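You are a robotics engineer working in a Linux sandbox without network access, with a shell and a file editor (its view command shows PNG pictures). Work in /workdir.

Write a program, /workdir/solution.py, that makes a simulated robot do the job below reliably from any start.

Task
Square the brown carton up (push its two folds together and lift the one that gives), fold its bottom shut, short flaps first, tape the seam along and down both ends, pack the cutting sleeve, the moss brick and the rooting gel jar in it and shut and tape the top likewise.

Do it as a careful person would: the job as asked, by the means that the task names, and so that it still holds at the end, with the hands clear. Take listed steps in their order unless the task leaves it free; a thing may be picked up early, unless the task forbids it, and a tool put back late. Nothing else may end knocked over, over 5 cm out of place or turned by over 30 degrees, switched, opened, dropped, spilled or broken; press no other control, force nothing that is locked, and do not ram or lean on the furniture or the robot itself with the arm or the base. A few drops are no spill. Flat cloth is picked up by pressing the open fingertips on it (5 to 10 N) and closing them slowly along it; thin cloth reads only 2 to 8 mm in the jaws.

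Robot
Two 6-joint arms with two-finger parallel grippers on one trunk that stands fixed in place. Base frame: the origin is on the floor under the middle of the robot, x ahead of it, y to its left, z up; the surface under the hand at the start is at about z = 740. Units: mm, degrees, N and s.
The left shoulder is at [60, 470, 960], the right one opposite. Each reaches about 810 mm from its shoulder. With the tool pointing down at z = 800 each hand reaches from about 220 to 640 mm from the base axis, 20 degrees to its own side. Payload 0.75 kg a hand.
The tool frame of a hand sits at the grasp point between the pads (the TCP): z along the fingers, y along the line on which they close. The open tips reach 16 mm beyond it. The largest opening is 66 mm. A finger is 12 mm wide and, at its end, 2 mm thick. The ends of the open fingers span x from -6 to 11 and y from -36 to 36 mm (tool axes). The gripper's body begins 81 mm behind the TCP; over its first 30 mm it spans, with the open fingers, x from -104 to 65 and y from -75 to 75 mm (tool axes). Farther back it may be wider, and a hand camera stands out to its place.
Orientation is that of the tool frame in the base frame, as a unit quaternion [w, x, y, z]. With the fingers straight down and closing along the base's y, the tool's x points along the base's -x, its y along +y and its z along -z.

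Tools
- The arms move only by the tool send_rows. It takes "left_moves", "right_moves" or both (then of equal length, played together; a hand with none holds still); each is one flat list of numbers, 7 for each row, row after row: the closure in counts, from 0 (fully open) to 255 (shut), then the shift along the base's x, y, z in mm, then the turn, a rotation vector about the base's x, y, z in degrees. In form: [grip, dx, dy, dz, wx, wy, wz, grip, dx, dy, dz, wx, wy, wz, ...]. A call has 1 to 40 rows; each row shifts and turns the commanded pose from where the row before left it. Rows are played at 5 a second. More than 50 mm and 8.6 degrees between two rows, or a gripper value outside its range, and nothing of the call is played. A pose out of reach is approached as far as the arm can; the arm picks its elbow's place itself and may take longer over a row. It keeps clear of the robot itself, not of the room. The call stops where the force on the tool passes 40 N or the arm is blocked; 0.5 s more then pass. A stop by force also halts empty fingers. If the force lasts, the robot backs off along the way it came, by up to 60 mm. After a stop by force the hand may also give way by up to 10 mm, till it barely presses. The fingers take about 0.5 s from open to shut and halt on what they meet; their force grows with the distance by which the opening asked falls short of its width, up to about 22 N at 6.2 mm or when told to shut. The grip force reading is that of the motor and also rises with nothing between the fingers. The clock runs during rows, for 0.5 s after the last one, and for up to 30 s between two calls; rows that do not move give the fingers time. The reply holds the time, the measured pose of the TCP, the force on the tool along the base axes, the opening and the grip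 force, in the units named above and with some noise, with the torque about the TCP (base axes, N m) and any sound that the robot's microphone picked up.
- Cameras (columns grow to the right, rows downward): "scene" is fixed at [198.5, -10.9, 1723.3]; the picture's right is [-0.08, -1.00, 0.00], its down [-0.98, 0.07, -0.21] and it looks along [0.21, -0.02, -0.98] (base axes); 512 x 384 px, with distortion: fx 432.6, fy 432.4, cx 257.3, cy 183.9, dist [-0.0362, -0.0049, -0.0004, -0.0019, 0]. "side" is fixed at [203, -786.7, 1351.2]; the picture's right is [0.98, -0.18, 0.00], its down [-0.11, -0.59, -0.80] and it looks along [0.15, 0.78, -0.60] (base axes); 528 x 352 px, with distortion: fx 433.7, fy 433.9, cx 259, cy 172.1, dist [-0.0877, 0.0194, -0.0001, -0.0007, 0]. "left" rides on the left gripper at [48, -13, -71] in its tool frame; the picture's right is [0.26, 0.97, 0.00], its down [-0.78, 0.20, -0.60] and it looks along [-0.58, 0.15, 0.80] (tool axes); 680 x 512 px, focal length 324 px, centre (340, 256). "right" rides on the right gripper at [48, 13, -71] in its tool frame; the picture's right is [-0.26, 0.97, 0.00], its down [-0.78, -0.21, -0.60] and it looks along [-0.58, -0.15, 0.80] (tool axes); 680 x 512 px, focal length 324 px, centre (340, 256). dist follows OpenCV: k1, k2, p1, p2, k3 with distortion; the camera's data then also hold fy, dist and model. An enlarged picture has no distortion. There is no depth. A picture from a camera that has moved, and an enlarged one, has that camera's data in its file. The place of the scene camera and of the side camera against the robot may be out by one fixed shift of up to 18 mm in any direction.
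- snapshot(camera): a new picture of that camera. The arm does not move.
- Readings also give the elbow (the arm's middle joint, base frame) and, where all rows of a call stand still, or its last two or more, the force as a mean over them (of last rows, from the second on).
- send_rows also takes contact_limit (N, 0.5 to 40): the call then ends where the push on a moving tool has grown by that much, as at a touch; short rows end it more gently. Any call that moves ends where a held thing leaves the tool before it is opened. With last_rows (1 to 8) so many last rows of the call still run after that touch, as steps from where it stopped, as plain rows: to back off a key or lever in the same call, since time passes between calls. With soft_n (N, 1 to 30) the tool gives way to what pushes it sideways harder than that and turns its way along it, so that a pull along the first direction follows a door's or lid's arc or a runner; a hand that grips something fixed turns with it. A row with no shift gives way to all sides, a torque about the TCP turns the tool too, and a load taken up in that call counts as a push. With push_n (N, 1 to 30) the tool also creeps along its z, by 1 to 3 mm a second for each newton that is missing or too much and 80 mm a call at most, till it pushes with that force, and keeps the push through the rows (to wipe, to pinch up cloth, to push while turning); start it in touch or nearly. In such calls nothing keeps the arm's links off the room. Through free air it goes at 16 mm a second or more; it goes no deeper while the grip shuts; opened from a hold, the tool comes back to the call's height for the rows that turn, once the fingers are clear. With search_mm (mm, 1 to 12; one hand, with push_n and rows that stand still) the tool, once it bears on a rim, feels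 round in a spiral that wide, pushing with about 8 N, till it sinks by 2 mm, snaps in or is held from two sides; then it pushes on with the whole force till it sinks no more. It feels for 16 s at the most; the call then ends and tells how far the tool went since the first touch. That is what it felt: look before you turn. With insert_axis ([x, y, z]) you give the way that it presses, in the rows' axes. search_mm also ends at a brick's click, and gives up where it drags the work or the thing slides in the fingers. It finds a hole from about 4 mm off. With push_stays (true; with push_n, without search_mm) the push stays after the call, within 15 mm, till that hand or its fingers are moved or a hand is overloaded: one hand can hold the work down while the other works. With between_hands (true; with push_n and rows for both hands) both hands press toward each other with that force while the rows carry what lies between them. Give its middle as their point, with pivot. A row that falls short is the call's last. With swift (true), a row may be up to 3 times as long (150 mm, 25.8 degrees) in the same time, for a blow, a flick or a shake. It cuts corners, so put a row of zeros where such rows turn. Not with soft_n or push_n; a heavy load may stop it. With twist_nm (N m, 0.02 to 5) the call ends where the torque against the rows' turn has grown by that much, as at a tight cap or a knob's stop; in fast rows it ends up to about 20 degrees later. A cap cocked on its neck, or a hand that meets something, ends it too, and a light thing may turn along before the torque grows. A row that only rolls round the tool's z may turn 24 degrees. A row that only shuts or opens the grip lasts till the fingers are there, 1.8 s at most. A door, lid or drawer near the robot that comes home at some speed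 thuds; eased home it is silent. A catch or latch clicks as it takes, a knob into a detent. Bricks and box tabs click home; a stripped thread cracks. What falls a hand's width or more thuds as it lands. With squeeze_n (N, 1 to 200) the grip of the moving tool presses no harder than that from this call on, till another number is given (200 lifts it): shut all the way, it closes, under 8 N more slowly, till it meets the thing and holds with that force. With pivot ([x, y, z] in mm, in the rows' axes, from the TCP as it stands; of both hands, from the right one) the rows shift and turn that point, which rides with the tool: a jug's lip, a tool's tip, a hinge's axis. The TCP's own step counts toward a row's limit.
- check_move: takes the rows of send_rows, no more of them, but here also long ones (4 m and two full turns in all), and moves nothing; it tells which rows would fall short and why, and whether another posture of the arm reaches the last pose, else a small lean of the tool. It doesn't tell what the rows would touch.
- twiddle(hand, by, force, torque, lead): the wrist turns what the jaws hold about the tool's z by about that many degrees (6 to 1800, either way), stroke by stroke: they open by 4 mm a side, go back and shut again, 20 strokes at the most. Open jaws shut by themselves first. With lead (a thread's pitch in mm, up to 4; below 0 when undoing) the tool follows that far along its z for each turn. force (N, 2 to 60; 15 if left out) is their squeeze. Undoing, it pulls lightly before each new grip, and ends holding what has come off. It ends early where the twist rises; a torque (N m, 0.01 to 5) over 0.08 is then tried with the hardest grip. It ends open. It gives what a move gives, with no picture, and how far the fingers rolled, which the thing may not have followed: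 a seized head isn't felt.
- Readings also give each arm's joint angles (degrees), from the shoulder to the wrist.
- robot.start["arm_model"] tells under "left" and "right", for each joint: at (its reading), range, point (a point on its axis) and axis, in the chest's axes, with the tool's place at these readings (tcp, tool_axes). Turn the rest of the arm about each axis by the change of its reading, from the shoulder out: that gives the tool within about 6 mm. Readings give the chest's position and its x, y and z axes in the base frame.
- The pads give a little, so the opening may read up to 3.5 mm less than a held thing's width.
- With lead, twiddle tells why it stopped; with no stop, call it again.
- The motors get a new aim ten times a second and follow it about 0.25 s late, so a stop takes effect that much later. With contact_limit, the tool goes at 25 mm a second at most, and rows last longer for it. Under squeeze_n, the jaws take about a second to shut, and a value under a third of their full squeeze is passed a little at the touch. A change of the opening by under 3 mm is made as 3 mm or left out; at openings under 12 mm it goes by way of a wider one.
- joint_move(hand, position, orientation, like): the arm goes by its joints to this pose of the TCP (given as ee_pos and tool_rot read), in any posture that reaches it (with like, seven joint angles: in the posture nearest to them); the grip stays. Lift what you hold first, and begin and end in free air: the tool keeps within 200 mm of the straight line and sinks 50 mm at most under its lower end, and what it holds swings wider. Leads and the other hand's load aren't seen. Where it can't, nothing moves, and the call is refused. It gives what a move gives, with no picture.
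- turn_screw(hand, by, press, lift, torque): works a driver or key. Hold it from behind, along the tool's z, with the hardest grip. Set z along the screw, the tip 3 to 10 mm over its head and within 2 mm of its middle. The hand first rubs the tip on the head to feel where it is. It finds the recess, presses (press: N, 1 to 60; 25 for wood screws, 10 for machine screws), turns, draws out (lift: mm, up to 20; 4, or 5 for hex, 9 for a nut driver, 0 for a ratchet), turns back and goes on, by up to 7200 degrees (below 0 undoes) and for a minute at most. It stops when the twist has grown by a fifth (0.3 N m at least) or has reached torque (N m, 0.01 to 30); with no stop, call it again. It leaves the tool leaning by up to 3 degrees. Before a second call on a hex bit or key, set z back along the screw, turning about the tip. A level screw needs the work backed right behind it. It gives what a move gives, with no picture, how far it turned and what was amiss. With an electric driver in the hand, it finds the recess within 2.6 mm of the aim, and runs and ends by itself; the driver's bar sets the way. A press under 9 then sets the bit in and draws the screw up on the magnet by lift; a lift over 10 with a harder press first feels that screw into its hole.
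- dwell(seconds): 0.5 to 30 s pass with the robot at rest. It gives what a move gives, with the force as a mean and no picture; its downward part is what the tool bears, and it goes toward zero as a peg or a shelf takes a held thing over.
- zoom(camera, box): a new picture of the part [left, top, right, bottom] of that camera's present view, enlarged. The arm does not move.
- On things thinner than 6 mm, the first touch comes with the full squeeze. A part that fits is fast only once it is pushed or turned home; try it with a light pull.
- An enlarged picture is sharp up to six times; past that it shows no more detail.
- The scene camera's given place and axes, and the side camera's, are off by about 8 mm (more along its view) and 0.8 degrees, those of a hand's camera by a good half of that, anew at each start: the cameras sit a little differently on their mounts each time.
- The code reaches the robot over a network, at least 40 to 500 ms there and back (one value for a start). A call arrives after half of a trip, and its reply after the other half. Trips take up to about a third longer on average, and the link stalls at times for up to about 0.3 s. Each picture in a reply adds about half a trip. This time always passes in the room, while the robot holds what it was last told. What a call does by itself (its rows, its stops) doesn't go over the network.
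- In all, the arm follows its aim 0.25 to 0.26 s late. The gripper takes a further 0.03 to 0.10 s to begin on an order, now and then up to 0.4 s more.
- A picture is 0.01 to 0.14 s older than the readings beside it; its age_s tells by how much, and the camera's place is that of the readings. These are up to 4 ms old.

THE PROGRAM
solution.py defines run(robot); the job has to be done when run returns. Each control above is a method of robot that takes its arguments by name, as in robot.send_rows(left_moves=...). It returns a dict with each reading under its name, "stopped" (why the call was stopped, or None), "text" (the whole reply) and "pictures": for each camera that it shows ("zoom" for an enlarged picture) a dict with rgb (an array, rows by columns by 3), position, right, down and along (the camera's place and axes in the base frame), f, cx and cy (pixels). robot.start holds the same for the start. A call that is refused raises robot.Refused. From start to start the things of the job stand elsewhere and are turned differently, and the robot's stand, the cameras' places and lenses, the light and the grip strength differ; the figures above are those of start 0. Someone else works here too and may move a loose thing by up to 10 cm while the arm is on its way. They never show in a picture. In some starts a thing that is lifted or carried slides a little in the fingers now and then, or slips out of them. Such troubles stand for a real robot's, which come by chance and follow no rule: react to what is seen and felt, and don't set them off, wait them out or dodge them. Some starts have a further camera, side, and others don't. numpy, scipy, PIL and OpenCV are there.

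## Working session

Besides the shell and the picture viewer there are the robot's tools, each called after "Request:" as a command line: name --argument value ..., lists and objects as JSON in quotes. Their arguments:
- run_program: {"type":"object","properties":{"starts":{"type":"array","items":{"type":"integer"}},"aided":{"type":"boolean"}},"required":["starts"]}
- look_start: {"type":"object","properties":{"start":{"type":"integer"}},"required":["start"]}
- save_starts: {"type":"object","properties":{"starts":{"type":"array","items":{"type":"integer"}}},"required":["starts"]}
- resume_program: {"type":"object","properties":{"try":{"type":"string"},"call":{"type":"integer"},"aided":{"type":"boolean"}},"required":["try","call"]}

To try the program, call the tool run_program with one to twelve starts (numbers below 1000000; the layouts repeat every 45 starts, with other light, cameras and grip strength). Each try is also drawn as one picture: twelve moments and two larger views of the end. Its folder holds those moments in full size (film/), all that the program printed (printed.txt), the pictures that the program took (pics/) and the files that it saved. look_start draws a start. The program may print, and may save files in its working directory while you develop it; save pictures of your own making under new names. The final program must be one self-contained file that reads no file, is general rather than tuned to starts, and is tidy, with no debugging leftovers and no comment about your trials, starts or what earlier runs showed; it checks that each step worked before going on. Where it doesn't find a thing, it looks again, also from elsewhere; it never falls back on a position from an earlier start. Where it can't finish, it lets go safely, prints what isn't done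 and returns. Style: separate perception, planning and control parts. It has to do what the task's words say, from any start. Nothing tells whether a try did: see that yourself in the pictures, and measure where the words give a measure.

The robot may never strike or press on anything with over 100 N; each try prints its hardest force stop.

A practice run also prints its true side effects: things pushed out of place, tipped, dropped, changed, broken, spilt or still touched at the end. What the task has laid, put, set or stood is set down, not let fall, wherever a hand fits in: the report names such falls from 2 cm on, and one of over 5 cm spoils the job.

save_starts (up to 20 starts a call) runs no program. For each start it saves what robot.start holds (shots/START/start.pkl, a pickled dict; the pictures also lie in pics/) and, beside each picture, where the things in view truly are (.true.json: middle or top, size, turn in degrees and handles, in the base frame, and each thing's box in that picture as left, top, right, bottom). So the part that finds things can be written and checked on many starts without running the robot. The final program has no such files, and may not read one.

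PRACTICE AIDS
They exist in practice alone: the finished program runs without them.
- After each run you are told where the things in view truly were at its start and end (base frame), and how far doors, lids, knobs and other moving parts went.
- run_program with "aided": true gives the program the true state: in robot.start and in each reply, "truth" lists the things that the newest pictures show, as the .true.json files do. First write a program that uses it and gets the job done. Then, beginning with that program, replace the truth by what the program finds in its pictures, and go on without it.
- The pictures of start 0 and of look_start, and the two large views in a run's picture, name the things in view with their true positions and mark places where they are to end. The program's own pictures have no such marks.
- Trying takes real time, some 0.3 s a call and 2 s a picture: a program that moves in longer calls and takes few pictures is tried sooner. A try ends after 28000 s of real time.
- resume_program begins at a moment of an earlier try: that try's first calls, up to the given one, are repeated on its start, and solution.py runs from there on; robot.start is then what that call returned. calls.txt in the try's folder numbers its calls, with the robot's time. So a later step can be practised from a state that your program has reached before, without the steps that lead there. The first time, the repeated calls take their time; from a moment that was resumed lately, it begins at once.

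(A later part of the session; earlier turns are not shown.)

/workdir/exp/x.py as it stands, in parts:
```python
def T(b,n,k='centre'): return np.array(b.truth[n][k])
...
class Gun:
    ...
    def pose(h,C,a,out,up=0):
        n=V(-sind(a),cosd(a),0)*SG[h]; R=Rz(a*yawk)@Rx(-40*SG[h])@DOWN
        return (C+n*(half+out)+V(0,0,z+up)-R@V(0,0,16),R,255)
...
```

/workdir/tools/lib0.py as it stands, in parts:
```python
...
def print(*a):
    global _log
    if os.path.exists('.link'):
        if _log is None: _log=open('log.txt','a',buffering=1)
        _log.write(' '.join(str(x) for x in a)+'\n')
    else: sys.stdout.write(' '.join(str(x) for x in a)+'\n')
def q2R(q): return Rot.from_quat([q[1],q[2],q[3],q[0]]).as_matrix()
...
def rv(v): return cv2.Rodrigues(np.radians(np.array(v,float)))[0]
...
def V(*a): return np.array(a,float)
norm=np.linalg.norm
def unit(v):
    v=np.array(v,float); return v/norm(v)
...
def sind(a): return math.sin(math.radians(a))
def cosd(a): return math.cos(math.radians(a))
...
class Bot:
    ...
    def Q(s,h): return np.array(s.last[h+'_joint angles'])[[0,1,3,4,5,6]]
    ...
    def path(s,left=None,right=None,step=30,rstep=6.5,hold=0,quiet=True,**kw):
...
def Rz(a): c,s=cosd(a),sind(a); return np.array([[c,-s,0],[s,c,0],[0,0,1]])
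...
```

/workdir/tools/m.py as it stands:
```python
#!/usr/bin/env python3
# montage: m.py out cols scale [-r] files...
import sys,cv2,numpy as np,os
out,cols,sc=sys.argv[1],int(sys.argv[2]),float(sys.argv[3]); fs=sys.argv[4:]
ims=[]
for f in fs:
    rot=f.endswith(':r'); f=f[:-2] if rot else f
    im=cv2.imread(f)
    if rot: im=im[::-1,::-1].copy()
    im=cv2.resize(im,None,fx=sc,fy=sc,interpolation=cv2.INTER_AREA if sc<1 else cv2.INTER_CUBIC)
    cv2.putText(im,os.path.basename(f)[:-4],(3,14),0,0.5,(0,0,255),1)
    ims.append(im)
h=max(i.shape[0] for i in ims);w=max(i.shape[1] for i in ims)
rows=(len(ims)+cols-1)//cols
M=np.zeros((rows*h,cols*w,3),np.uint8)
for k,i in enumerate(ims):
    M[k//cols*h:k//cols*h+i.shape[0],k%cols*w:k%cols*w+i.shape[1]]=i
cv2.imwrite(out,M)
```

Request:
run_program --starts '[43,5,17]' --aided true

```text
start 43: the program ran to its end; ended at 195 s after 144 calls; force stops 0; side effects: none; picture: runs/060_start43/film.png
truly, at the start (base frame, mm): brown carton middle [430.0, -145.0, 742.0], turned -90.0 degrees; cutting sleeve middle [560.0, 120.0, 759.0], turned -90.0 degrees; brown carton inside top [385.0, -145.0, 818.0], turned -90.0 degrees; moss brick middle [460.0, 120.0, 756.0], turned -90.0 degrees; rooting gel jar middle [360.0, 120.0, 760.0], turned -90.0 degrees; brown carton front bottom flap middle [341.0, -145.0, 742.0], turned to 0.0 degrees (shut 90.0, open 0.0); brown carton left bottom flap middle [345.0, -110.0, 748.0], turned to 0.0 degrees (shut 90.0, open 0.0); brown carton back bottom flap middle [341.0, -295.0, 751.0], turned to 0.0 degrees (shut 90.0, open 0.0); brown carton left wall middle [430.0, -110.0, 748.0], turned to 2.0 degrees (shut 90.0, open 0.0); brown carton back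 wall middle [430.0, -295.0, 751.0], turned to 178.0 degrees (shut 90.0, open 0.0); brown carton front top flap middle [519.0, -145.0, 742.0], turned to 0.0 degrees (shut 90.0, open 0.0); brown carton left top flap middle [515.0, -110.0, 748.0], turned to 0.0 degrees (shut 90.0, open 0.0); brown carton back top flap middle [519.0, -295.0, 751.0], turned to 0.0 degrees (shut 90.0, open 0.0); red tape gun middle [470.0, -560.0, 769.0], turned 0.0 degrees
truly, at the end (base frame, mm): brown carton middle [430.0, -145.0, 742.0], turned -90.0 degrees; cutting sleeve middle [560.0, 120.0, 759.0], turned -90.0 degrees; brown carton inside top [385.0, -145.0, 818.0], turned -90.0 degrees; moss brick middle [460.0, 120.0, 756.0], turned -90.0 degrees; rooting gel jar middle [360.0, 120.0, 760.0], turned -90.0 degrees; brown carton back bottom flap middle [341.0, -295.0, 751.0], turned to 0.0 degrees (shut 90.0, open 0.0); brown carton back wall middle [430.0, -295.0, 751.0], turned to 178.0 degrees (shut 90.0, open 0.0); red tape gun middle [470.0, -560.0, 769.0], turned 0.0 degrees; brown carton back top flap middle [519.0, -295.0, 751.0], turned to 0.0 degrees (shut 90.0, open 0.0)
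truly, parts that move: brown carton front bottom flap turns from 90 (shut) to 0 (open) degrees: 0 at the start, 0 to 0 on the way, 0 at the end; brown carton left bottom flap turns from 90 (shut) to 0 (open) degrees: 0 at the start, 0 to 0 on the way, 0 at the end; brown carton back bottom flap turns from 90 (shut) to 0 (open) degrees: 0 at the start, 0 to 0 on the way, 0 at the end; brown carton left wall turns from 90 (shut) to 0 (open) degrees: 2 at the start, 2 to 2 on the way, 2 at the end; brown carton back wall turns from 90 (shut) to 0 (open) degrees: 178 at the start, 178 to 178 on the way, 178 at the end; brown carton front top flap turns from 90 (shut) to 0 (open) degrees: 0 at the start, 0 to 0 on the way, 0 at the end; brown carton left top flap turns from 90 (shut) to 0 (open) degrees: 0 at the start, 0 to 0 on the way, 0 at the end; brown carton back top flap turns from 90 (shut) to 0 (open) degrees: 0 at the start, 0 to 0 on the way, 0 at the end

start 5: the program ran to its end; ended at 198 s after 143 calls; force stops 0; side effects: none; picture: runs/060_start5/film.png
truly, at the start (base frame, mm): brown carton middle [430.0, -195.0, 742.0], turned -90.0 degrees; cutting sleeve middle [560.0, 70.0, 759.0], turned -90.0 degrees; brown carton inside top [385.0, -195.0, 818.0], turned -90.0 degrees; moss brick middle [460.0, 70.0, 756.0], turned -90.0 degrees; rooting gel jar middle [360.0, 70.0, 760.0], turned -90.0 degrees; brown carton left bottom flap middle [345.0, -160.0, 748.0], turned to 0.0 degrees (shut 90.0, open 0.0); brown carton front bottom flap middle [341.0, -195.0, 742.0], turned to 0.0 degrees (shut 90.0, open 0.0); brown carton back bottom flap middle [341.0, -345.0, 751.0], turned to 0.0 degrees (shut 90.0, open 0.0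); brown carton left wall middle [430.0, -160.0, 748.0], turned to 2.0 degrees (shut 90.0, open 0.0); brown carton back wall middle [430.0, -345.0, 751.0], turned to 178.0 degrees (shut 90.0, open 0.0); brown carton right bottom flap middle [345.0, -380.0, 744.0], turned to -0.0 degrees (shut 90.0, open 0.0); brown carton right wall middle [430.0, -380.0, 744.0], turned to 2.0 degrees (shut 90.0, open 0.0); brown carton left top flap middle [515.0, -160.0, 748.0], turned to 0.0 degrees (shut 90.0, open 0.0); brown carton front top flap middle [519.0, -195.0, 742.0], turned to 0.0 degrees (shut 90.0, open 0.0); brown carton back top flap middle [519.0, -345.0, 751.0], turned to 0.0 degrees (shut 90.0, open 0.0); brown carton right top flap middle [515.0, -380.0, 744.0], turned to -0.0 degrees (shut 90.0, open 0.0)
truly, at the end (base frame, mm): brown carton middle [430.0, -195.0, 742.0], turned -90.0 degrees; cutting sleeve middle [560.0, 70.0, 759.0], turned -90.0 degrees; brown carton inside top [385.0, -195.0, 818.0], turned -90.0 degrees; moss brick middle [460.0, 70.0, 756.0], turned -90.0 degrees; rooting gel jar middle [360.0, 70.0, 760.0], turned -90.0 degrees; brown carton back bottom flap middle [341.0, -345.0, 751.0], turned to 0.0 degrees (shut 90.0, open 0.0); brown carton right bottom flap middle [345.0, -380.0, 744.0], turned to -0.0 degrees (shut 90.0, open 0.0); brown carton right wall middle [430.0, -380.0, 744.0], turned to 2.0 degrees (shut 90.0, open 0.0); brown carton back wall middle [430.0, -345.0, 751.0], turned to 178.0 degrees (shut 90.0, open 0.0); brown carton right top flap middle [515.0, -380.0, 744.0], turned to -0.0 degrees (shut 90.0, open 0.0); brown carton back top flap middle [519.0, -345.0, 751.0], turned to 0.0 degrees (shut 90.0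, open 0.0); red tape gun middle [470.0, -609.0, 769.0], turned 0.0 degrees; brown carton front bottom flap middle [341.0, -195.0, 742.0], turned to 0.0 degrees (shut 90.0, open 0.0); brown carton left bottom flap middle [345.0, -160.0, 748.0], turned to 0.0 degrees (shut 90.0, open 0.0)
truly, parts that move: brown carton left bottom flap turns from 90 (shut) to 0 (open) degrees: 0 at the start, 0 to 0 on the way, 0 at the end; brown carton front bottom flap turns from 90 (shut) to 0 (open) degrees: 0 at the start, 0 to 0 on the way, 0 at the end; brown carton back bottom flap turns from 90 (shut) to 0 (open) degrees: 0 at the start, 0 to 0 on the way, 0 at the end; brown carton left wall turns from 90 (shut) to 0 (open) degrees: 2 at the start, 2 to 2 on the way, 2 at the end; brown carton back wall turns from 90 (shut) to 0 (open) degrees: 178 at the start, 178 to 178 on the way, 178 at the end; brown carton right bottom flap turns from 90 (shut) to 0 (open) degrees: -0 at the start, -0 to -0 on the way, -0 at the end; brown carton right wall turns from 90 (shut) to 0 (open) degrees: 2 at the start, 2 to 2 on the way, 2 at the end; brown carton left top flap turns from 90 (shut) to 0 (open) degrees: 0 at the start, 0 to 0 on the way, 0 at the end

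start 17: the program ran to its end; ended at 221 s after 142 calls; force stops 0; side effects: none; picture: runs/060_start17/film.png
truly, at the start (base frame, mm): brown carton middle [411.0, -132.0, 742.0], turned -92.0 degrees; cutting sleeve middle [562.0, 66.0, 759.0], turned -95.0 degrees; brown carton inside top [367.0, -130.0, 818.0], turned -92.0 degrees; moss brick middle [454.0, 41.0, 756.0], turned -89.0 degrees; rooting gel jar middle [364.0, 70.0, 760.0], turned -81.0 degrees; brown carton back wall middle [406.0, -282.0, 751.0], turned to 178.0 degrees (shut 90.0, open 0.0); brown carton back bottom flap middle [317.0, -279.0, 751.0], turned to 0.0 degrees (shut 90.0, open 0.0); brown carton front bottom flap middle [323.0, -129.0, 742.0], turned to 0.0 degrees (shut 90.0, open 0.0); brown carton left wall middle [413.0, -97.0, 748.0], turned to 2.0 degrees (shut 90.0, open 0.0); brown carton left bottom flap middle [328.0, -94.0, 748.0], turned to 0.0 degrees (shut 90.0, open 0.0); brown carton right wall middle [404.0, -317.0, 744.0], turned to 2.0 degrees (shut 90.0, open 0.0); brown carton right bottom flap middle [320.0, -314.0, 744.0], turned to -0.0 degrees (shut 90.0, open 0.0); brown carton back top flap middle [494.0, -285.0, 751.0], turned to 0.0 degrees (shut 90.0, open 0.0); brown carton front top flap middle [500.0, -135.0, 742.0], turned to 0.0 degrees (shut 90.0, open 0.0); brown carton left top flap middle [497.0, -100.0, 748.0], turned to 0.0 degrees (shut 90.0, open 0.0); brown carton right top flap middle [489.0, -320.0, 744.0], turned to -0.0 degrees (shut 90.0, open 0.0)
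truly, at the end (base frame, mm): brown carton middle [411.0, -132.0, 742.0], turned -92.0 degrees; cutting sleeve middle [562.0, 66.0, 759.0], turned -95.0 degrees; brown carton inside top [367.0, -130.0, 818.0], turned -92.0 degrees; moss brick middle [454.0, 41.0, 756.0], turned -89.0 degrees; rooting gel jar middle [364.0, 70.0, 760.0], turned -81.0 degrees; brown carton right bottom flap middle [320.0, -314.0, 744.0], turned to -0.0 degrees (shut 90.0, open 0.0); brown carton right wall middle [404.0, -317.0, 744.0], turned to 2.0 degrees (shut 90.0, open 0.0); brown carton back bottom flap middle [317.0, -279.0, 751.0], turned to 0.0 degrees (shut 90.0, open 0.0); brown carton back wall middle [406.0, -282.0, 751.0], turned to 178.0 degrees (shut 90.0, open 0.0); brown carton right top flap middle [489.0, -320.0, 744.0], turned to -0.0 degrees (shut 90.0, open 0.0); brown carton back top flap middle [494.0, -285.0, 751.0], turned to 0.0 degrees (shut 90.0, open 0.0); red tape gun middle [473.0, -657.0, 769.0], turned -17.0 degrees
truly, parts that move: brown carton back wall turns from 90 (shut) to 0 (open) degrees: 178 at the start, 178 to 178 on the way, 178 at the end; brown carton back bottom flap turns from 90 (shut) to 0 (open) degrees: 0 at the start, 0 to 0 on the way, 0 at the end; brown carton front bottom flap turns from 90 (shut) to 0 (open) degrees: 0 at the start, 0 to 0 on the way, 0 at the end; brown carton left wall turns from 90 (shut) to 0 (open) degrees: 2 at the start, 2 to 2 on the way, 2 at the end; brown carton left bottom flap turns from 90 (shut) to 0 (open) degrees: 0 at the start, 0 to 0 on the way, 0 at the end; brown carton right wall turns from 90 (shut) to 0 (open) degrees: 2 at the start, 2 to 2 on the way, 2 at the end; brown carton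 right bottom flap turns from 90 (shut) to 0 (open) degrees: -0 at the start, -0 to -0 on the way, -0 at the end; brown carton back top flap turns from 90 (shut) to 0 (open) degrees: 0 at the start, 0 to 0 on the way, 0 at the end
```

```bash
cd /workdir; ls -d runs/* | sort -V | tail -3; R=$(ls -d runs/*start43 | sort -V | tail -1); cat $R/log.txt; F=$(ls $R/pics/*_left.png $R/pics/*_right.png | awk 'NR%6==2'); tools/m.py view/a.png 4 0.55 $F
```

```text
runs/060_start5
runs/060_start17
runs/060_start43cat: runs/060_start43/log.txt: No such file or directory
```

View /workdir/view/a.png

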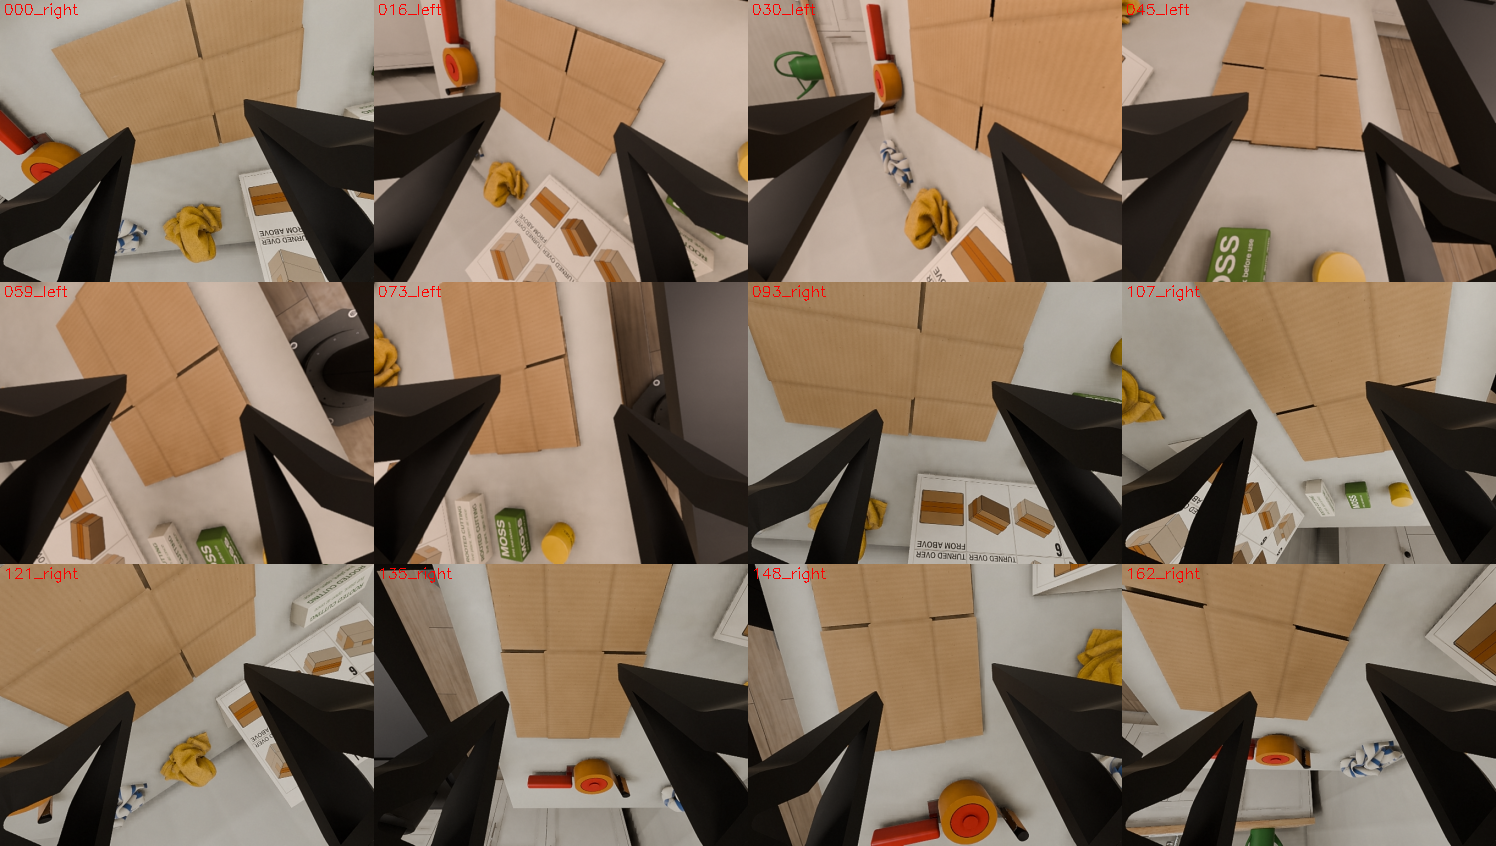

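```bash
cd /workdir; tools/m.py view/a.png 8 0.36 $(for i in $(seq 0 47); do echo shots/$i/pics/000_right.png; done); python - <<'P'
import cv2,pickle,numpy as np
d=pickle.load(open('/workdir/runs/060_start43/cal.pkl','rb'))
ims=[d['data'][i]['pic']['rgb'][:,:,::-1] for i in (12,50)]
cv2.imwrite('/workdir/view/b.png',cv2.resize(np.hstack([im[:340] for im in ims]),None,fx=1.3,fy=1.3,interpolation=cv2.INTER_CUBIC))
P
```

```text
(no output)
```

View /workdir/view/a.png

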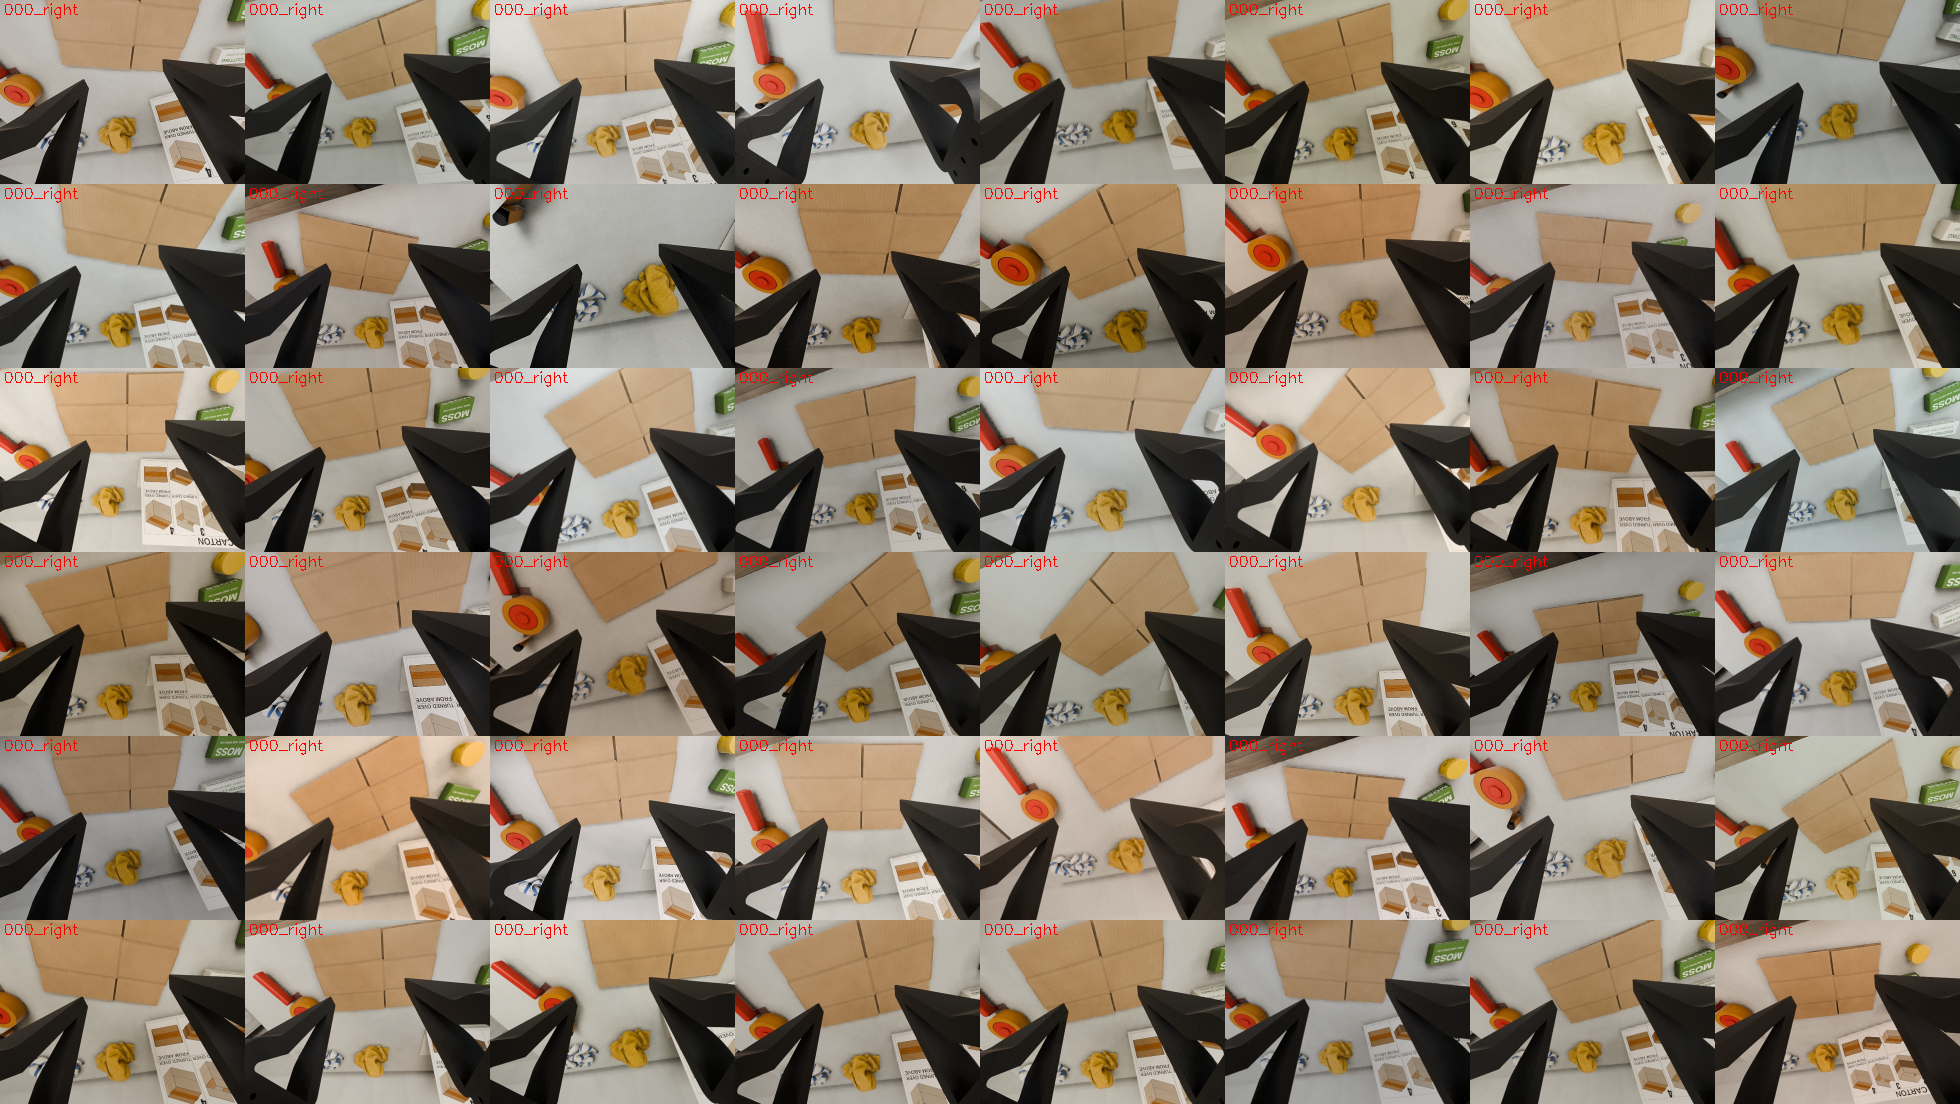

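View /workdir/view/b.png

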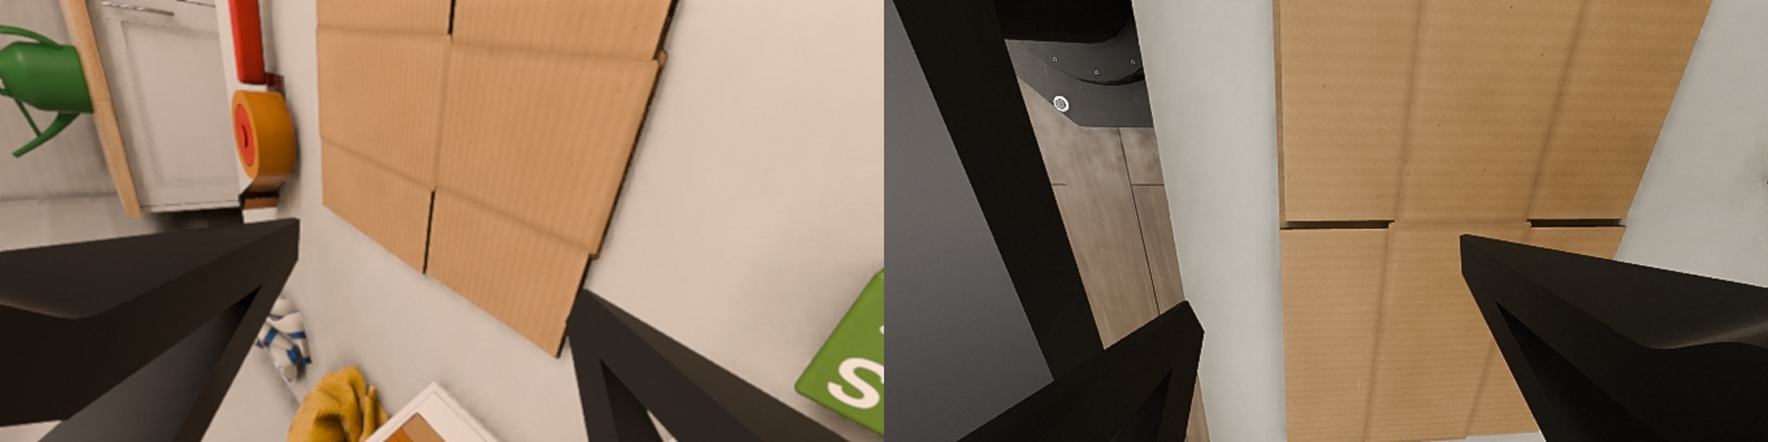

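```bash
cd /workdir; python - <<'P'
import sys; sys.path.insert(0,'tools')
from lib0 import *
rows=[]
for i in range(48):
    st=pickle.load(open(f'shots/{i}/start.pkl','rb')); o=[]
    for h in H:
        c=st['pictures'][h]; R=q2R(st[h+'_tool_rot']); p=np.array(st[h+'_ee_pos'])
        o+=[R.T@(c['position']-p),(R.T@c['along']*100).round(),c['f'],c['rgb'].shape[:2],'dist' in c]
    c=st['pictures']['scene']
    if i<14: print(i,*o[5:],'| scene',c['position'],(c['along']*100).round(),c['f'],c['rgb'].shape[:2],c.get('model'),'side' in st['pictures'], st['chest position'])
    rows.append([*o[0],*o[1],o[2],o[4],*o[5],*o[6],o[7],o[9],*c['position'],c['f'],*st['chest position'],*st['left_ee_pos'],*st['right_ee_pos'],*st['arm_model']['left']['point'][1]])
rows=np.array(rows,float); print(rows.min(0)); print(rows.max(0))
d=pickle.load(open('runs/060_start43/cal.pkl','rb')); print({k:v for k,v in d['zoom']['pictures']['zoom'].items() if k!='rgb'}, d['zoom']['pictures'].keys()); print(d['data'][0]['snap'].keys()); print(d['data'][0]['read'])
P
```

```text
0 [ 48.   12.6 -70.9] [-58. -15.  80.] 324.0 (512, 680) False | scene [ 198.5  -10.9 1723.3] [ 21.  -2. -98.] 432.6 (384, 512) radial True [0.0, -0.0, 960.1]
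1 [ 48.   12.6 -70.6] [-58. -15.  80.] 324.0 (512, 680) False | scene [  12.5  339.4 1533.3] [ 50. -37. -78.] 505.5 (384, 512) radial True [0.1, -0.0, 960.0]
2 [ 48.   12.8 -70.6] [-58. -15.  80.] 324.0 (512, 680) False | scene [ 335.4 -690.6 1336. ] [ 10.  78. -61.] 451.7 (384, 512) radial True [0.0, 0.1, 960.2]
3 [ 47.   12.6 -69.4] [-58. -15.  80.] 324.0 (512, 680) False | scene [-406.6  336.2 2133.4] [ 54. -28. -79.] 514.9 (384, 512) radial True [-0.0, 0.1, 959.8]
4 [ 48.3  12.8 -70.8] [-58. -15.  80.] 324.0 (512, 680) False | scene [ 647.1  427.9 1412.5] [-32. -64. -70.] 422.1 (384, 512) radial True [-0.0, 0.0, 960.0]
5 [ 48.2  12.9 -70.4] [-58. -15.  80.] 324.0 (512, 680) False | scene [ 224.1  541.7 1363.1] [ 36. -73. -59.] 514.9 (384, 512) radial True [-0.2, -0.1, 960.1]
6 [ 47.8  13.  -71. ] [-58. -15.  80.] 324.0 (512, 680) False | scene [ 284.9 -985.6 1649.8] [ 16.  72. -67.] 514.9 (384, 512) radial True [-0.1, -0.0, 959.9]
7 [ 48.3  12.6 -70.9] [-58. -15.  80.] 324.0 (512, 680) False | scene [ 610.9  731.  1743.3] [-15. -65. -74.] 514.9 (384, 512) radial True [0.1, -0.2, 960.2]
8 [ 47.8  12.8 -70.6] [-58. -15.  80.] 324.0 (512, 680) False | scene [ 361.1 -720.2 1415.2] [  5.  69. -73.] 477.6 (384, 512) radial True [-0.1, 0.0, 959.9]
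9 [ 47.9  12.9 -70.5] [-58. -15.  80.] 324.0 (512, 680) False | scene [ 704.6 -559.7 1480.8] [-28.  61. -74.] 360.4 (384, 512) radial True [-0.1, 0.1, 960.0]
10 [ 48.4  12.6 -70.9] [-58. -15.  80.] 324.0 (512, 680) False | scene [ 487.3 1163.9 1916.4] [-10. -76. -65.] 514.9 (384, 512) radial True [-0.0, -0.1, 960.1]
11 [ 48.1  12.4 -70.4] [-58. -15.  80.] 324.0 (512, 680) False | scene [ 347.9  640.  1344.1] [ 14. -82. -55.] 514.9 (384, 512) radial True [-0.1, 0.1, 959.9]
12 [ 47.9  12.7 -70.7] [-58. -15.  80.] 324.0 (512, 680) False | scene [-186.7 -465.2 1483.7] [ 53.  54. -66.] 514.9 (384, 512) radial True [-0.0, -0.1, 960.0]
13 [ 47.7  12.6 -71. ] [-58. -15.  80.] 324.0 (512, 680) False | scene [-189.8  345.4 1913.4] [ 45. -33. -83.] 514.9 (384, 512) radial True [0.0, -0.0, 960.2]
[   46.9   -13.7   -71.5   -58.     15.     80.    324.      0.     47.     12.4   -71.1   -58.    -15.     80.    324.      0.   -552.3 -1067.1  1318.4   360.4    -0.2    -0.3   959.7   266.3
   -16.8   968.3   277.2  -470.6   969.     60.    470.      0. ]
[  50.   -11.7  -70.   -57.    16.    80.   324.     0.    48.5   13.1  -69.4  -57.   -15.    80.   324.     0.   745.2 1163.9 2165.4  514.9    0.1    0.2  960.2  445.3  347.3 1069.4  499.9  -55.
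 1077.8   60.   470.     0. ]
{'position': array([  12.8,  362. , 1506.1]), 'right': array([-0.7, -0.7,  0. ]), 'down': array([-0.5,  0.5, -0.7]), 'along': array([ 0.5, -0.5, -0.7]), 'f': 859.1, 'cx': 152.9, 'cy': 194.2, 'age_s': 0.077} dict_keys(['zoom'])
dict_keys(['stopped', 'text', 'taken', 'truth'])
{'left_ee_pos': [294.2, -83.2, 977.9], 'left_tool_rot': [0.17, 0.177, 0.948, -0.205], 'left_wrist_force': [-3.0, 7.2, -0.3], 'left_ft_torque': [0.22, 0.16, 0.01], 'left_gripper_width': 66.0, 'left_grip_force': 0.1, 'left_joint angles': [68.3, 30.0, 0.0, 67.7, -4.7, 51.8, 49.0], 'left_elbow': [135.1, 283.0, 1189.9], "left joints allow a turn about the tool's z of": [220.0, -120.0]}
```

```bash
cd /workdir; cat > tools/col.py <<'E'
import sys; sys.path.insert(0,'tools')
from lib0 import *
def white(rgb):
    L=np.log(cv2.blur(rgb,(5,5))[::4,::4].reshape(-1,3).astype(np.float32)+4); u,v=L[:,0]-L[:,1],L[:,1]-L[:,2]
    ok=(L[:,1]>np.log(70))&(np.abs(u)<0.2)&(np.abs(v)<0.2)&(u+v<0.3)
    Hh,eu,ev=np.histogram2d(u[ok],v[ok],bins=40,range=[[-.2,.2]]*2); Hh=cv2.GaussianBlur(Hh,(0,0),1.2); i,j=np.unravel_index(Hh.argmax(),Hh.shape)
    m=ok&(np.hypot(u-eu[i]-.005,v-ev[j]-.005)<0.03); return np.median(L[m],0)
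if __name__=='__main__':
    S={}
    for i in range(48):
        st=pickle.load(open(f'shots/{i}/start.pkl','rb'))
        for cam,c in st['pictures'].items():
            T=json.load(open(f'shots/{i}/pics/000_{cam}.true.json'))['things']; w=white(c['rgb']); L=np.log(cv2.blur(c['rgb'],(3,3)).astype(np.float32)+4)-w
            S.setdefault('white',[]).append([w[0]-w[1],w[1]-w[2],w[1]])
            for t in T:
                b=[v for k,v in t.items() if 'box' in k]
                if not b or t['name'] not in('brown carton back wall','moss brick','rooting gel jar','cutting sleeve'): continue
                x0,y0,x1,y1=b[0]; 
                if x1-x0<12 or y1-y0<12 or x0<1 or y0<1: continue
                P=L[int(y0*.7+y1*.3):int(y0*.3+y1*.7),int(x0*.7+x1*.3):int(x0*.3+x1*.7)].reshape(-1,3); P=P[P[:,1]>-0.9]
                if len(P)>20: S.setdefault(t['name'],[]).append(np.median(np.c_[P[:,0]-P[:,1],P[:,1]-P[:,2],P[:,1]],0))
    np.set_printoptions(precision=2)
    for k,v in S.items(): print(k,len(v)); print(np.percentile(v,[2,10,50,90,98],axis=0).T)
E
python tools/col.py; python -c "
import json; print([t for t in json.load(open('/workdir/shots/0/pics/000_scene.true.json'))['things']][1:3])"
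```

```text
white 192
[[-0.03 -0.01  0.03  0.07  0.1 ]
 [-0.    0.02  0.05  0.09  0.12]
 [ 5.    5.08  5.19  5.31  5.34]]
cutting sleeve 166
[[-0.02 -0.01 -0.    0.01  0.04]
 [ 0.    0.01  0.02  0.04  0.07]
 [-0.21 -0.08  0.06  0.12  0.15]]
rooting gel jar 147
[[ 0.08  0.12  0.16  0.19  0.21]
 [ 0.15  0.29  0.59  0.94  1.37]
 [-0.33 -0.12 -0.02  0.06  0.09]]
brown carton back wall 129
[[ 0.14  0.16  0.2   0.24  0.26]
 [ 0.17  0.2   0.28  0.38  0.43]
 [-0.36 -0.31 -0.21 -0.13 -0.1 ]]
moss brick 167
[[-0.27 -0.25 -0.19 -0.13 -0.11]
 [ 0.23  0.32  0.55  0.81  0.99]
 [-0.57 -0.38 -0.24 -0.09 -0.02]]
[{'name': 'cutting sleeve', 'centre': [512.0, 123.0, 759.0], 'size': [140.0, 42.0, 38.0], 'yaw': -100.0, 'tilt': 0, 'foot_top_z': [740.0, 778.0], 'box': [148, 128, 211, 155]}, {'name': 'brown carton inside', 'top': [340.0, -106.0, 818.0], 'size': [208.0, 138.0], 'yaw': -109.0}]
```

```bash
cd /workdir; cat > src/see0.py <<'E'
CARD=3.5
def white_of(rgb):
    L=np.log(cv2.blur(rgb,(5,5))[::4,::4].reshape(-1,3).astype(np.float32)+4); u,v=L[:,0]-L[:,1],L[:,1]-L[:,2]
    ok=(L[:,1]>np.log(70))&(np.abs(u)<0.2)&(np.abs(v)<0.2)&(u+v<0.3)
    Hh,eu,ev=np.histogram2d(u[ok],v[ok],bins=40,range=[[-.2,.2]]*2); Hh=cv2.GaussianBlur(Hh,(0,0),1.2); i,j=np.unravel_index(Hh.argmax(),Hh.shape)
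    m=ok&(np.hypot(u-eu[i]-.005,v-ev[j]-.005)<0.03); return np.median(L[m],0)
def tone(L): return L[...,0]-L[...,1],L[...,1]-L[...,2],L[...,1]
def is_card(L):
    u,v,l=tone(L); return (u>0.08)&(v>0.09)&(v<2.4*u)&(u<0.55)&(u<1.25*v)&(l>-1.7)
class Pic:
    def __init__(s,d,white):
        s.rgb=d['rgb']; s.f=d['f']; s.o=V(d['cx']-0.5,d['cy']-0.5)
        U,_,W=np.linalg.svd(np.c_[d['right'],d['down'],d['along']]); s.R=U@W; s.c=np.array(d['position'],float); s.white=white.astype(np.float32)
        s.img=cv2.GaussianBlur(s.rgb.astype(np.float32),(0,0),0.7); s.h,s.w=s.rgb.shape[:2]
    def project(s,P,pose=None):
        c,R=pose or (s.c,s.R); q=(P-c)@R; return s.o+s.f*q[...,:2]/np.maximum(q[...,2:],1)
    def at(s,uv):
        uv=uv.astype(np.float32); return cv2.remap(s.img,uv[...,0],uv[...,1],cv2.INTER_LINEAR,borderMode=cv2.BORDER_REPLICATE)
    def log(s,a): return np.log(a+4)-s.white
    def inside(s,uv,m=2): return (uv[...,0]>m)&(uv[...,0]<s.w-1-m)&(uv[...,1]>m)&(uv[...,1]<s.h-1-m)
def carton(theta,bottom=(0,0,0,0),top=(0,0,0,0)):
    d=V(cosd(theta),0,sind(theta))*150; A=V(-110,0,0)-d/2; Q=[A,A+V(220,0,0),A+V(220,0,0)+d,A+d]; Y=V(0,1,0); out=[]
    for i in range(4):
        a,b=Q[i],Q[(i+1)%4]; x=unit(b-a); n=np.cross(x,Y); L=norm(b-a)/2; h=(50.5,47)[i%2]; m=(a+b)/2
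        out.append((m-n*CARD/2,np.c_[x,Y,n],V(L,h,CARD/2)))
        for sg,al in ((-1,bottom[i]),(1,top[i])):
            y=Y*sg*cosd(al)+n*sind(al); k=n*cosd(al)-Y*sg*sind(al)
            out.append((m+Y*sg*h+y*38-k*CARD/2,np.c_[x,y,k],V(L-3,38,CARD/2)))
    return [np.array(e) for e in zip(*out)]
def placed(B,p,R): return [B[0]@R.T+p,R@B[1],B[2]]
def hits(B,c,P):
    o=np.einsum('bi,bij->bj',c-B[0],B[1])[:,None]; d=np.einsum('ni,bij->bnj',P-c,B[1]); d=np.where(np.abs(d)<1e-9,1e-9,d); h=B[2][:,None]
    a,b=(-h-o)/d,(h-o)/d; near=np.minimum(a,b).max(2); far=np.maximum(a,b).min(2)
    return np.where((near<far)&(far>0),near,np.inf).min(0)
def locate(B,k,l): return B[0][k]+np.einsum('nij,nj->ni',B[1][k],l*B[2][k])
def face_edges(B,pic,gap=7):
    K,Lc,Tn,Nn=[],[],[],[]
    for k in range(len(B[0])):
        side=np.sign((pic.c-B[0][k])@B[1][k][:,2])
        for a in (0,1):
            n=max(2,int(2*B[2][k][a]/gap)); t=(np.arange(n)+0.5)/n*2-1
            for sg in (-1,1):
                l=np.zeros((n,3)); l[:,a]=t; l[:,1-a]=sg; l[:,2]=side
                K+=[k]*n; Lc.append(l); Tn+=[B[1][k][:,a]]*n; Nn+=[B[1][k][:,1-a]*sg]*n
    K,Lc,Tn,Nn=np.array(K),np.vstack(Lc),np.array(Tn),np.array(Nn); P=locate(B,K,Lc); uv=pic.project(P)
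    t=pic.project(P+Tn)-uv; t/=norm(t,axis=1)[:,None]+1e-9; n=np.c_[t[:,1],-t[:,0]]; w=((pic.project(P+Nn)-uv)*n).sum(1); n*=np.sign(w)[:,None]
    dist=norm(P-pic.c,axis=1); px=dist/pic.f
    ok=pic.inside(uv)&((P-pic.c)@pic.R[:,2]>30)&(np.abs(w)*px>0.2)&((1-hits(B,pic.c,P-Nn*0.3))*dist<0.8)&((1-hits(B,pic.c,P-Nn*5))*dist<0.8)
    beyond=(hits(B,pic.c,P+Nn*1.5)-1)*dist
    ok&=np.abs(beyond)>0.4
    ray=lambda q:pic.c+np.c_[(q-pic.o)/pic.f,np.ones(len(q))]@pic.R.T
    rim=np.isinf(hits(B,pic.c,ray(uv+n*(9/px)[:,None])))&np.isinf(hits(B,pic.c,ray(uv+n*(18/px)[:,None])))
    return dict(k=K[ok],l=Lc[ok],uv=uv[ok],n=n[ok],rim=rim[ok])
def profile(pic,uv,n,ks):
    t=np.c_[n[:,1],-n[:,0]]; q=uv[:,None]+n[:,None]*ks[None,:,None]
    return sum(pic.at(q+t[:,None]*j) for j in (-1.5,0,1.5))/3,pic.inside(q,1)
def pick(E,ok,off):
    E={k:v[ok] for k,v in E.items()}; E['uv']=E['uv']+E['n']*off[ok,None]; E['off']=off[ok]; return E
def find_rim(pic,E,r):
    ks=np.arange(-r-6,r+7.); I,ins=profile(pic,E['uv'],E['n'],ks); L=pic.log(I); card=is_card(L)&ins; u,v,l=tone(L); grey=~is_card(L)&(l>-0.9)&ins&(np.hypot(u,v)<0.2)
    m=len(ks)-12; S=lambda a,i:a[:,6+i:6+i+m]
    good=(S(card,-6)&S(card,-3)&S(card,0)&~S(card,1)&(S(grey,5)|S(grey,6)|S(grey,3)))
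    cost=np.where(good,np.abs(ks[6:-6]),1e9); j=cost.argmin(1)
    return pick(E,good.any(1)&E['rim'],ks[6:-6][j]+0.5)
def find_edges(pic,E,r):
    ks=np.arange(-r-3,r+3.1,0.5); I,ins=profile(pic,E['uv'],E['n'],ks); L=pic.log(I); m=len(ks)-12; S=lambda a,i:a[:,6+i:6+i+m]
    D=(I[:,2:]-I[:,:-2])/(I[:,:6].mean((1,2))[:,None,None]+10); mean=D.mean(2); g=np.pad(np.sqrt(mean**2+4*((D-mean[...,None])**2).mean(2)),((0,0),(1,1)))
    peak=(S(g,0)>=S(g,-1))&(S(g,0)>S(g,1))&(S(g,0)>0.035)&(S(g,0)>0.35*S(g,0).max(1)[:,None])
    j=peak.argmax(1)+6; i=np.arange(len(j)); a,b,c=g[i,j-1],g[i,j],g[i,j+1]
    off=ks[j]+0.25*(a-c)/np.minimum(a-2*b+c,-1e-9)
    return pick(E,peak.any(1)&ins.all(1)&is_card(L)[i,j-5]&(L[:,-1,1]>-1.9),off)
def draw(pic,Es,name=None):
    im=pic.rgb[:,:,::-1].copy()
    for E,col in Es:
        for u in E: cv2.circle(im,(int(u[0]*16+.5),int(u[1]*16+.5)),12,col,-1,cv2.LINE_AA,4)
    if name: cv2.imwrite(name,im)
    return im
E
cat > tools/cal1.py <<'E'
import sys; sys.path.insert(0,'/workdir/tools')
from lib0 import *
exec(open('/workdir/src/see0.py').read())
def fitcam(pic,B):
    c0,R0=pic.c,pic.R; x=np.zeros(6); pose=lambda x:(c0+x[:3],rv(x[3:])@R0)
    for r in (60,45,30,16,8,4,3,2.5):
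        E=face_edges(B,pic); E=(find_rim if r>6 else find_edges)(pic,E,r); P=locate(B,E['k'],E['l'])
        if len(P)<10: return None
        f=lambda x:np.r_[((pic.project(P,pose(x))-E['uv'])*E['n']).sum(1)/max(0.4,r/8),x[:3]/40,x[3:]/8]
        s=least_squares(f,x,loss='cauchy' if r<40 else 'soft_l1'); x=s.x; pic.c,pic.R=pose(x)
    e=f(x)[:-6]*0.4; E['e']=e; C=np.linalg.inv(s.jac.T@s.jac)
    return E,x,np.sqrt(np.diag(C))
if __name__=='__main__':
    for n in sys.argv[1:]:
        d=pickle.load(open(f'runs/{n}/cal.pkl','rb')); t=[t for t in d['start']['truth'] if t['name']=='brown carton'][0]
        G=Rz(t['yaw']); B=placed(carton(2),V(*t['centre'][:2],743.5)+G@V(75,0,2.62),G); out=[]
        W={h:np.median([white_of(e['pic']['rgb']) for e in d['data'] if e['h']==h],0) for h in H}
        for i,e in enumerate(d['data']):
            pic=Pic(e['pic'],W[e['h']]); c0,R0=pic.c,pic.R; r=fitcam(pic,B)
            if r is None: continue
            E,x,sd=r; good=np.abs(E['e'])<1
            if i%6==0: print(i,e['h'],len(good),round(good.mean(),2),np.round(E['e'][good].std(),2),x,sd)
            draw(pic,[(face_edges(B,pic)['uv'],(255,0,0)),(E['uv'][good],(0,255,0)),(E['uv'][~good],(0,0,255))],f'view/f{i:02d}.png')
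            out.append(dict(h=e['h'],read=e['read'],s=e['s'],q=e['q'],E=E,c=pic.c,R=pic.R,c0=c0,R0=R0,sd=sd,good=good.mean()))
        pickle.dump((out,t),open(f'runs/{n}/fit.pkl','wb'))
E
time python tools/cal1.py 060_start5 060_start17 060_start43; tools/m.py view/a.png 3 0.9 view/f{06,12,24,36,48,60}.png
```

```text
0 left 166 0.91 0.19 [ 8.1  2.2 -2.9  1.2  1.2 -0.4] [0.4 0.3 0.4 0.  0.1 0. ]
6 left 188 0.96 0.25 [ 4.9  0.   0.4 -0.1  1.3 -1. ] [0.3 0.2 0.4 0.  0.1 0. ]
12 left 188 0.96 0.21 [ 8.1  0.4 -0.5 -0.4  0.6 -1. ] [0.3 0.1 0.2 0.  0.  0. ]
18 left 186 0.98 0.3 [11.2  1.4 -5.7  1.5  0.4  0.1] [0.3 0.2 0.3 0.  0.1 0. ]
24 left 179 0.95 0.28 [ 8.6  3.  -3.4  1.4  1.1  0.4] [0.3 0.3 0.5 0.  0.1 0. ]
30 left 149 0.81 0.41 [15.2 -0.4  2.1 -2.1  0.7 -0.7] [0.4 0.1 0.4 0.  0.1 0. ]
36 right 126 0.96 0.24 [ 0.6  1.2  4.4  3.4  1.9 -0.1] [0.8 0.5 0.4 0.1 0.1 0. ]
42 right 136 0.97 0.25 [-3.2  1.  -1.6  1.2  3.2 -0.6] [0.3 0.3 0.3 0.  0.1 0. ]
48 right 133 0.98 0.25 [ 7.2 -2.8  4.4  3.   1.7 -0.4] [1.1 0.4 0.2 0.1 0.2 0. ]
54 right 186 0.94 0.29 [ 7.5 -8.5  9.5  2.6 -2.3 -1.7] [0.5 0.4 0.4 0.1 0.1 0. ]
60 right 112 0.82 0.3 [-13.9  12.1  -3.1   0.9   0.2  -1. ] [1.1 0.6 0.5 0.1 0.2 0.1]
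66 right 141 0.94 0.31 [ 3.5  0.3  0.7  1.4  4.1 -0.9] [0.5 0.3 0.3 0.  0.1 0. ]
0 left 177 0.93 0.23 [ 1.6 -3.3 -7.2  2.9 -1.1 -0.9] [0.8 0.5 0.6 0.1 0.1 0. ]
6 left 154 0.7 0.37 [  2.8  12.6 -12.4   1.   -2.6  -1.2] [0.8 0.9 0.9 0.1 0.2 0.1]
12 left 99 0.88 0.25 [17.3 25.9 -2.7  0.6 -0.  -3. ] [0.9 2.  0.5 0.1 0.1 0.1]
18 left 130 0.93 0.27 [-0.1 -4.5 -7.8  2.3 -0.6 -2.3] [0.6 0.2 0.2 0.  0.1 0. ]
24 left 191 0.95 0.22 [ -4.8 -10.4  -4.7   1.1  -0.6  -3.5] [0.3 0.1 0.2 0.  0.  0. ]
30 left 96 0.99 0.17 [-4.  -4.7 -2.9  1.6 -0.3 -3.5] [0.6 0.2 0.4 0.1 0.1 0.1]
36 right 149 0.72 0.37 [ 6.4 13.7  3.8  1.2  2.8  0.3] [0.4 0.5 0.5 0.1 0.1 0.1]
42 right 98 0.99 0.19 [ 0.7  1.5 -3.8  2.8  0.3  1.4] [1.  0.9 0.3 0.1 0.2 0.1]
48 right 104 0.82 0.26 [-9.  16.5 -4.9  0.3 -1.2 -0.1] [0.5 0.4 0.5 0.1 0.1 0.1]
54 right 166 0.97 0.24 [ 2.5 -2.5 -0.6  2.4 -0.8  1.4] [1.3 0.6 0.4 0.1 0.2 0. ]
60 right 143 0.98 0.21 [ 2.8  0.3 -0.3  2.4  0.1  1.5] [0.5 0.2 0.1 0.  0.1 0. ]
66 right 163 0.93 0.21 [ 5.2  0.9 -0.8 -0.  -1.9 -0.4] [0.2 0.2 0.4 0.  0.1 0. ]
0 left 193 0.93 0.27 [-4.1 -3.6  2.3 -2.7  2.6  3.7] [0.2 0.3 0.4 0.1 0.  0. ]
6 left 183 0.74 0.41 [ 8.   0.7  3.2 -1.6  3.5  3.5] [0.4 0.3 0.3 0.  0.1 0. ]
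12 left 126 0.89 0.27 [ 4.6 -2.8  1.5 -1.8  3.3  3.7] [1.1 0.2 1.1 0.1 0.1 0.1]
18 left 161 0.84 0.3 [ 5.1  1.3  3.8 -0.9  3.4  3.7] [0.4 0.2 0.3 0.  0.1 0. ]
24 left 181 0.98 0.26 [ 0.1 -1.9  3.4 -2.   2.8  3.6] [0.3 0.4 0.4 0.  0.1 0. ]
30 left 151 0.91 0.45 [11.1 -0.2  5.3 -3.3  4.1  3.2] [0.6 0.4 0.6 0.1 0.1 0.1]
36 right 166 0.98 0.29 [-3.1 -3.5  2.  -0.5  0.7 -2. ] [1.  0.5 0.3 0.1 0.1 0. ]
42 right 171 0.91 0.28 [-4.4 -3.6 -2.2  0.4  1.7 -1.4] [0.3 0.3 0.4 0.  0.1 0. ]
48 right 150 0.99 0.27 [-1.1  4.1 -0.1 -0.6  0.7 -1.8] [0.9 0.2 0.3 0.  0.2 0. ]
54 right 164 0.98 0.21 [ 5.2  4.3 -0.5 -1.1  0.6 -2.2] [1.  0.4 0.3 0.1 0.1 0. ]
60 right 136 1.0 0.25 [ 2.8  2.   1.1 -0.6  1.4 -1.6] [1.1 1.4 0.4 0.2 0.2 0. ]
66 right 125 0.99 0.33 [ 4.3  3.3 -2.4 -1.4 -1.2 -1.8] [0.4 0.3 0.5 0.1 0.1 0.1]
real	0m26.517s
user	0m26.254s
sys	0m0.391s
```

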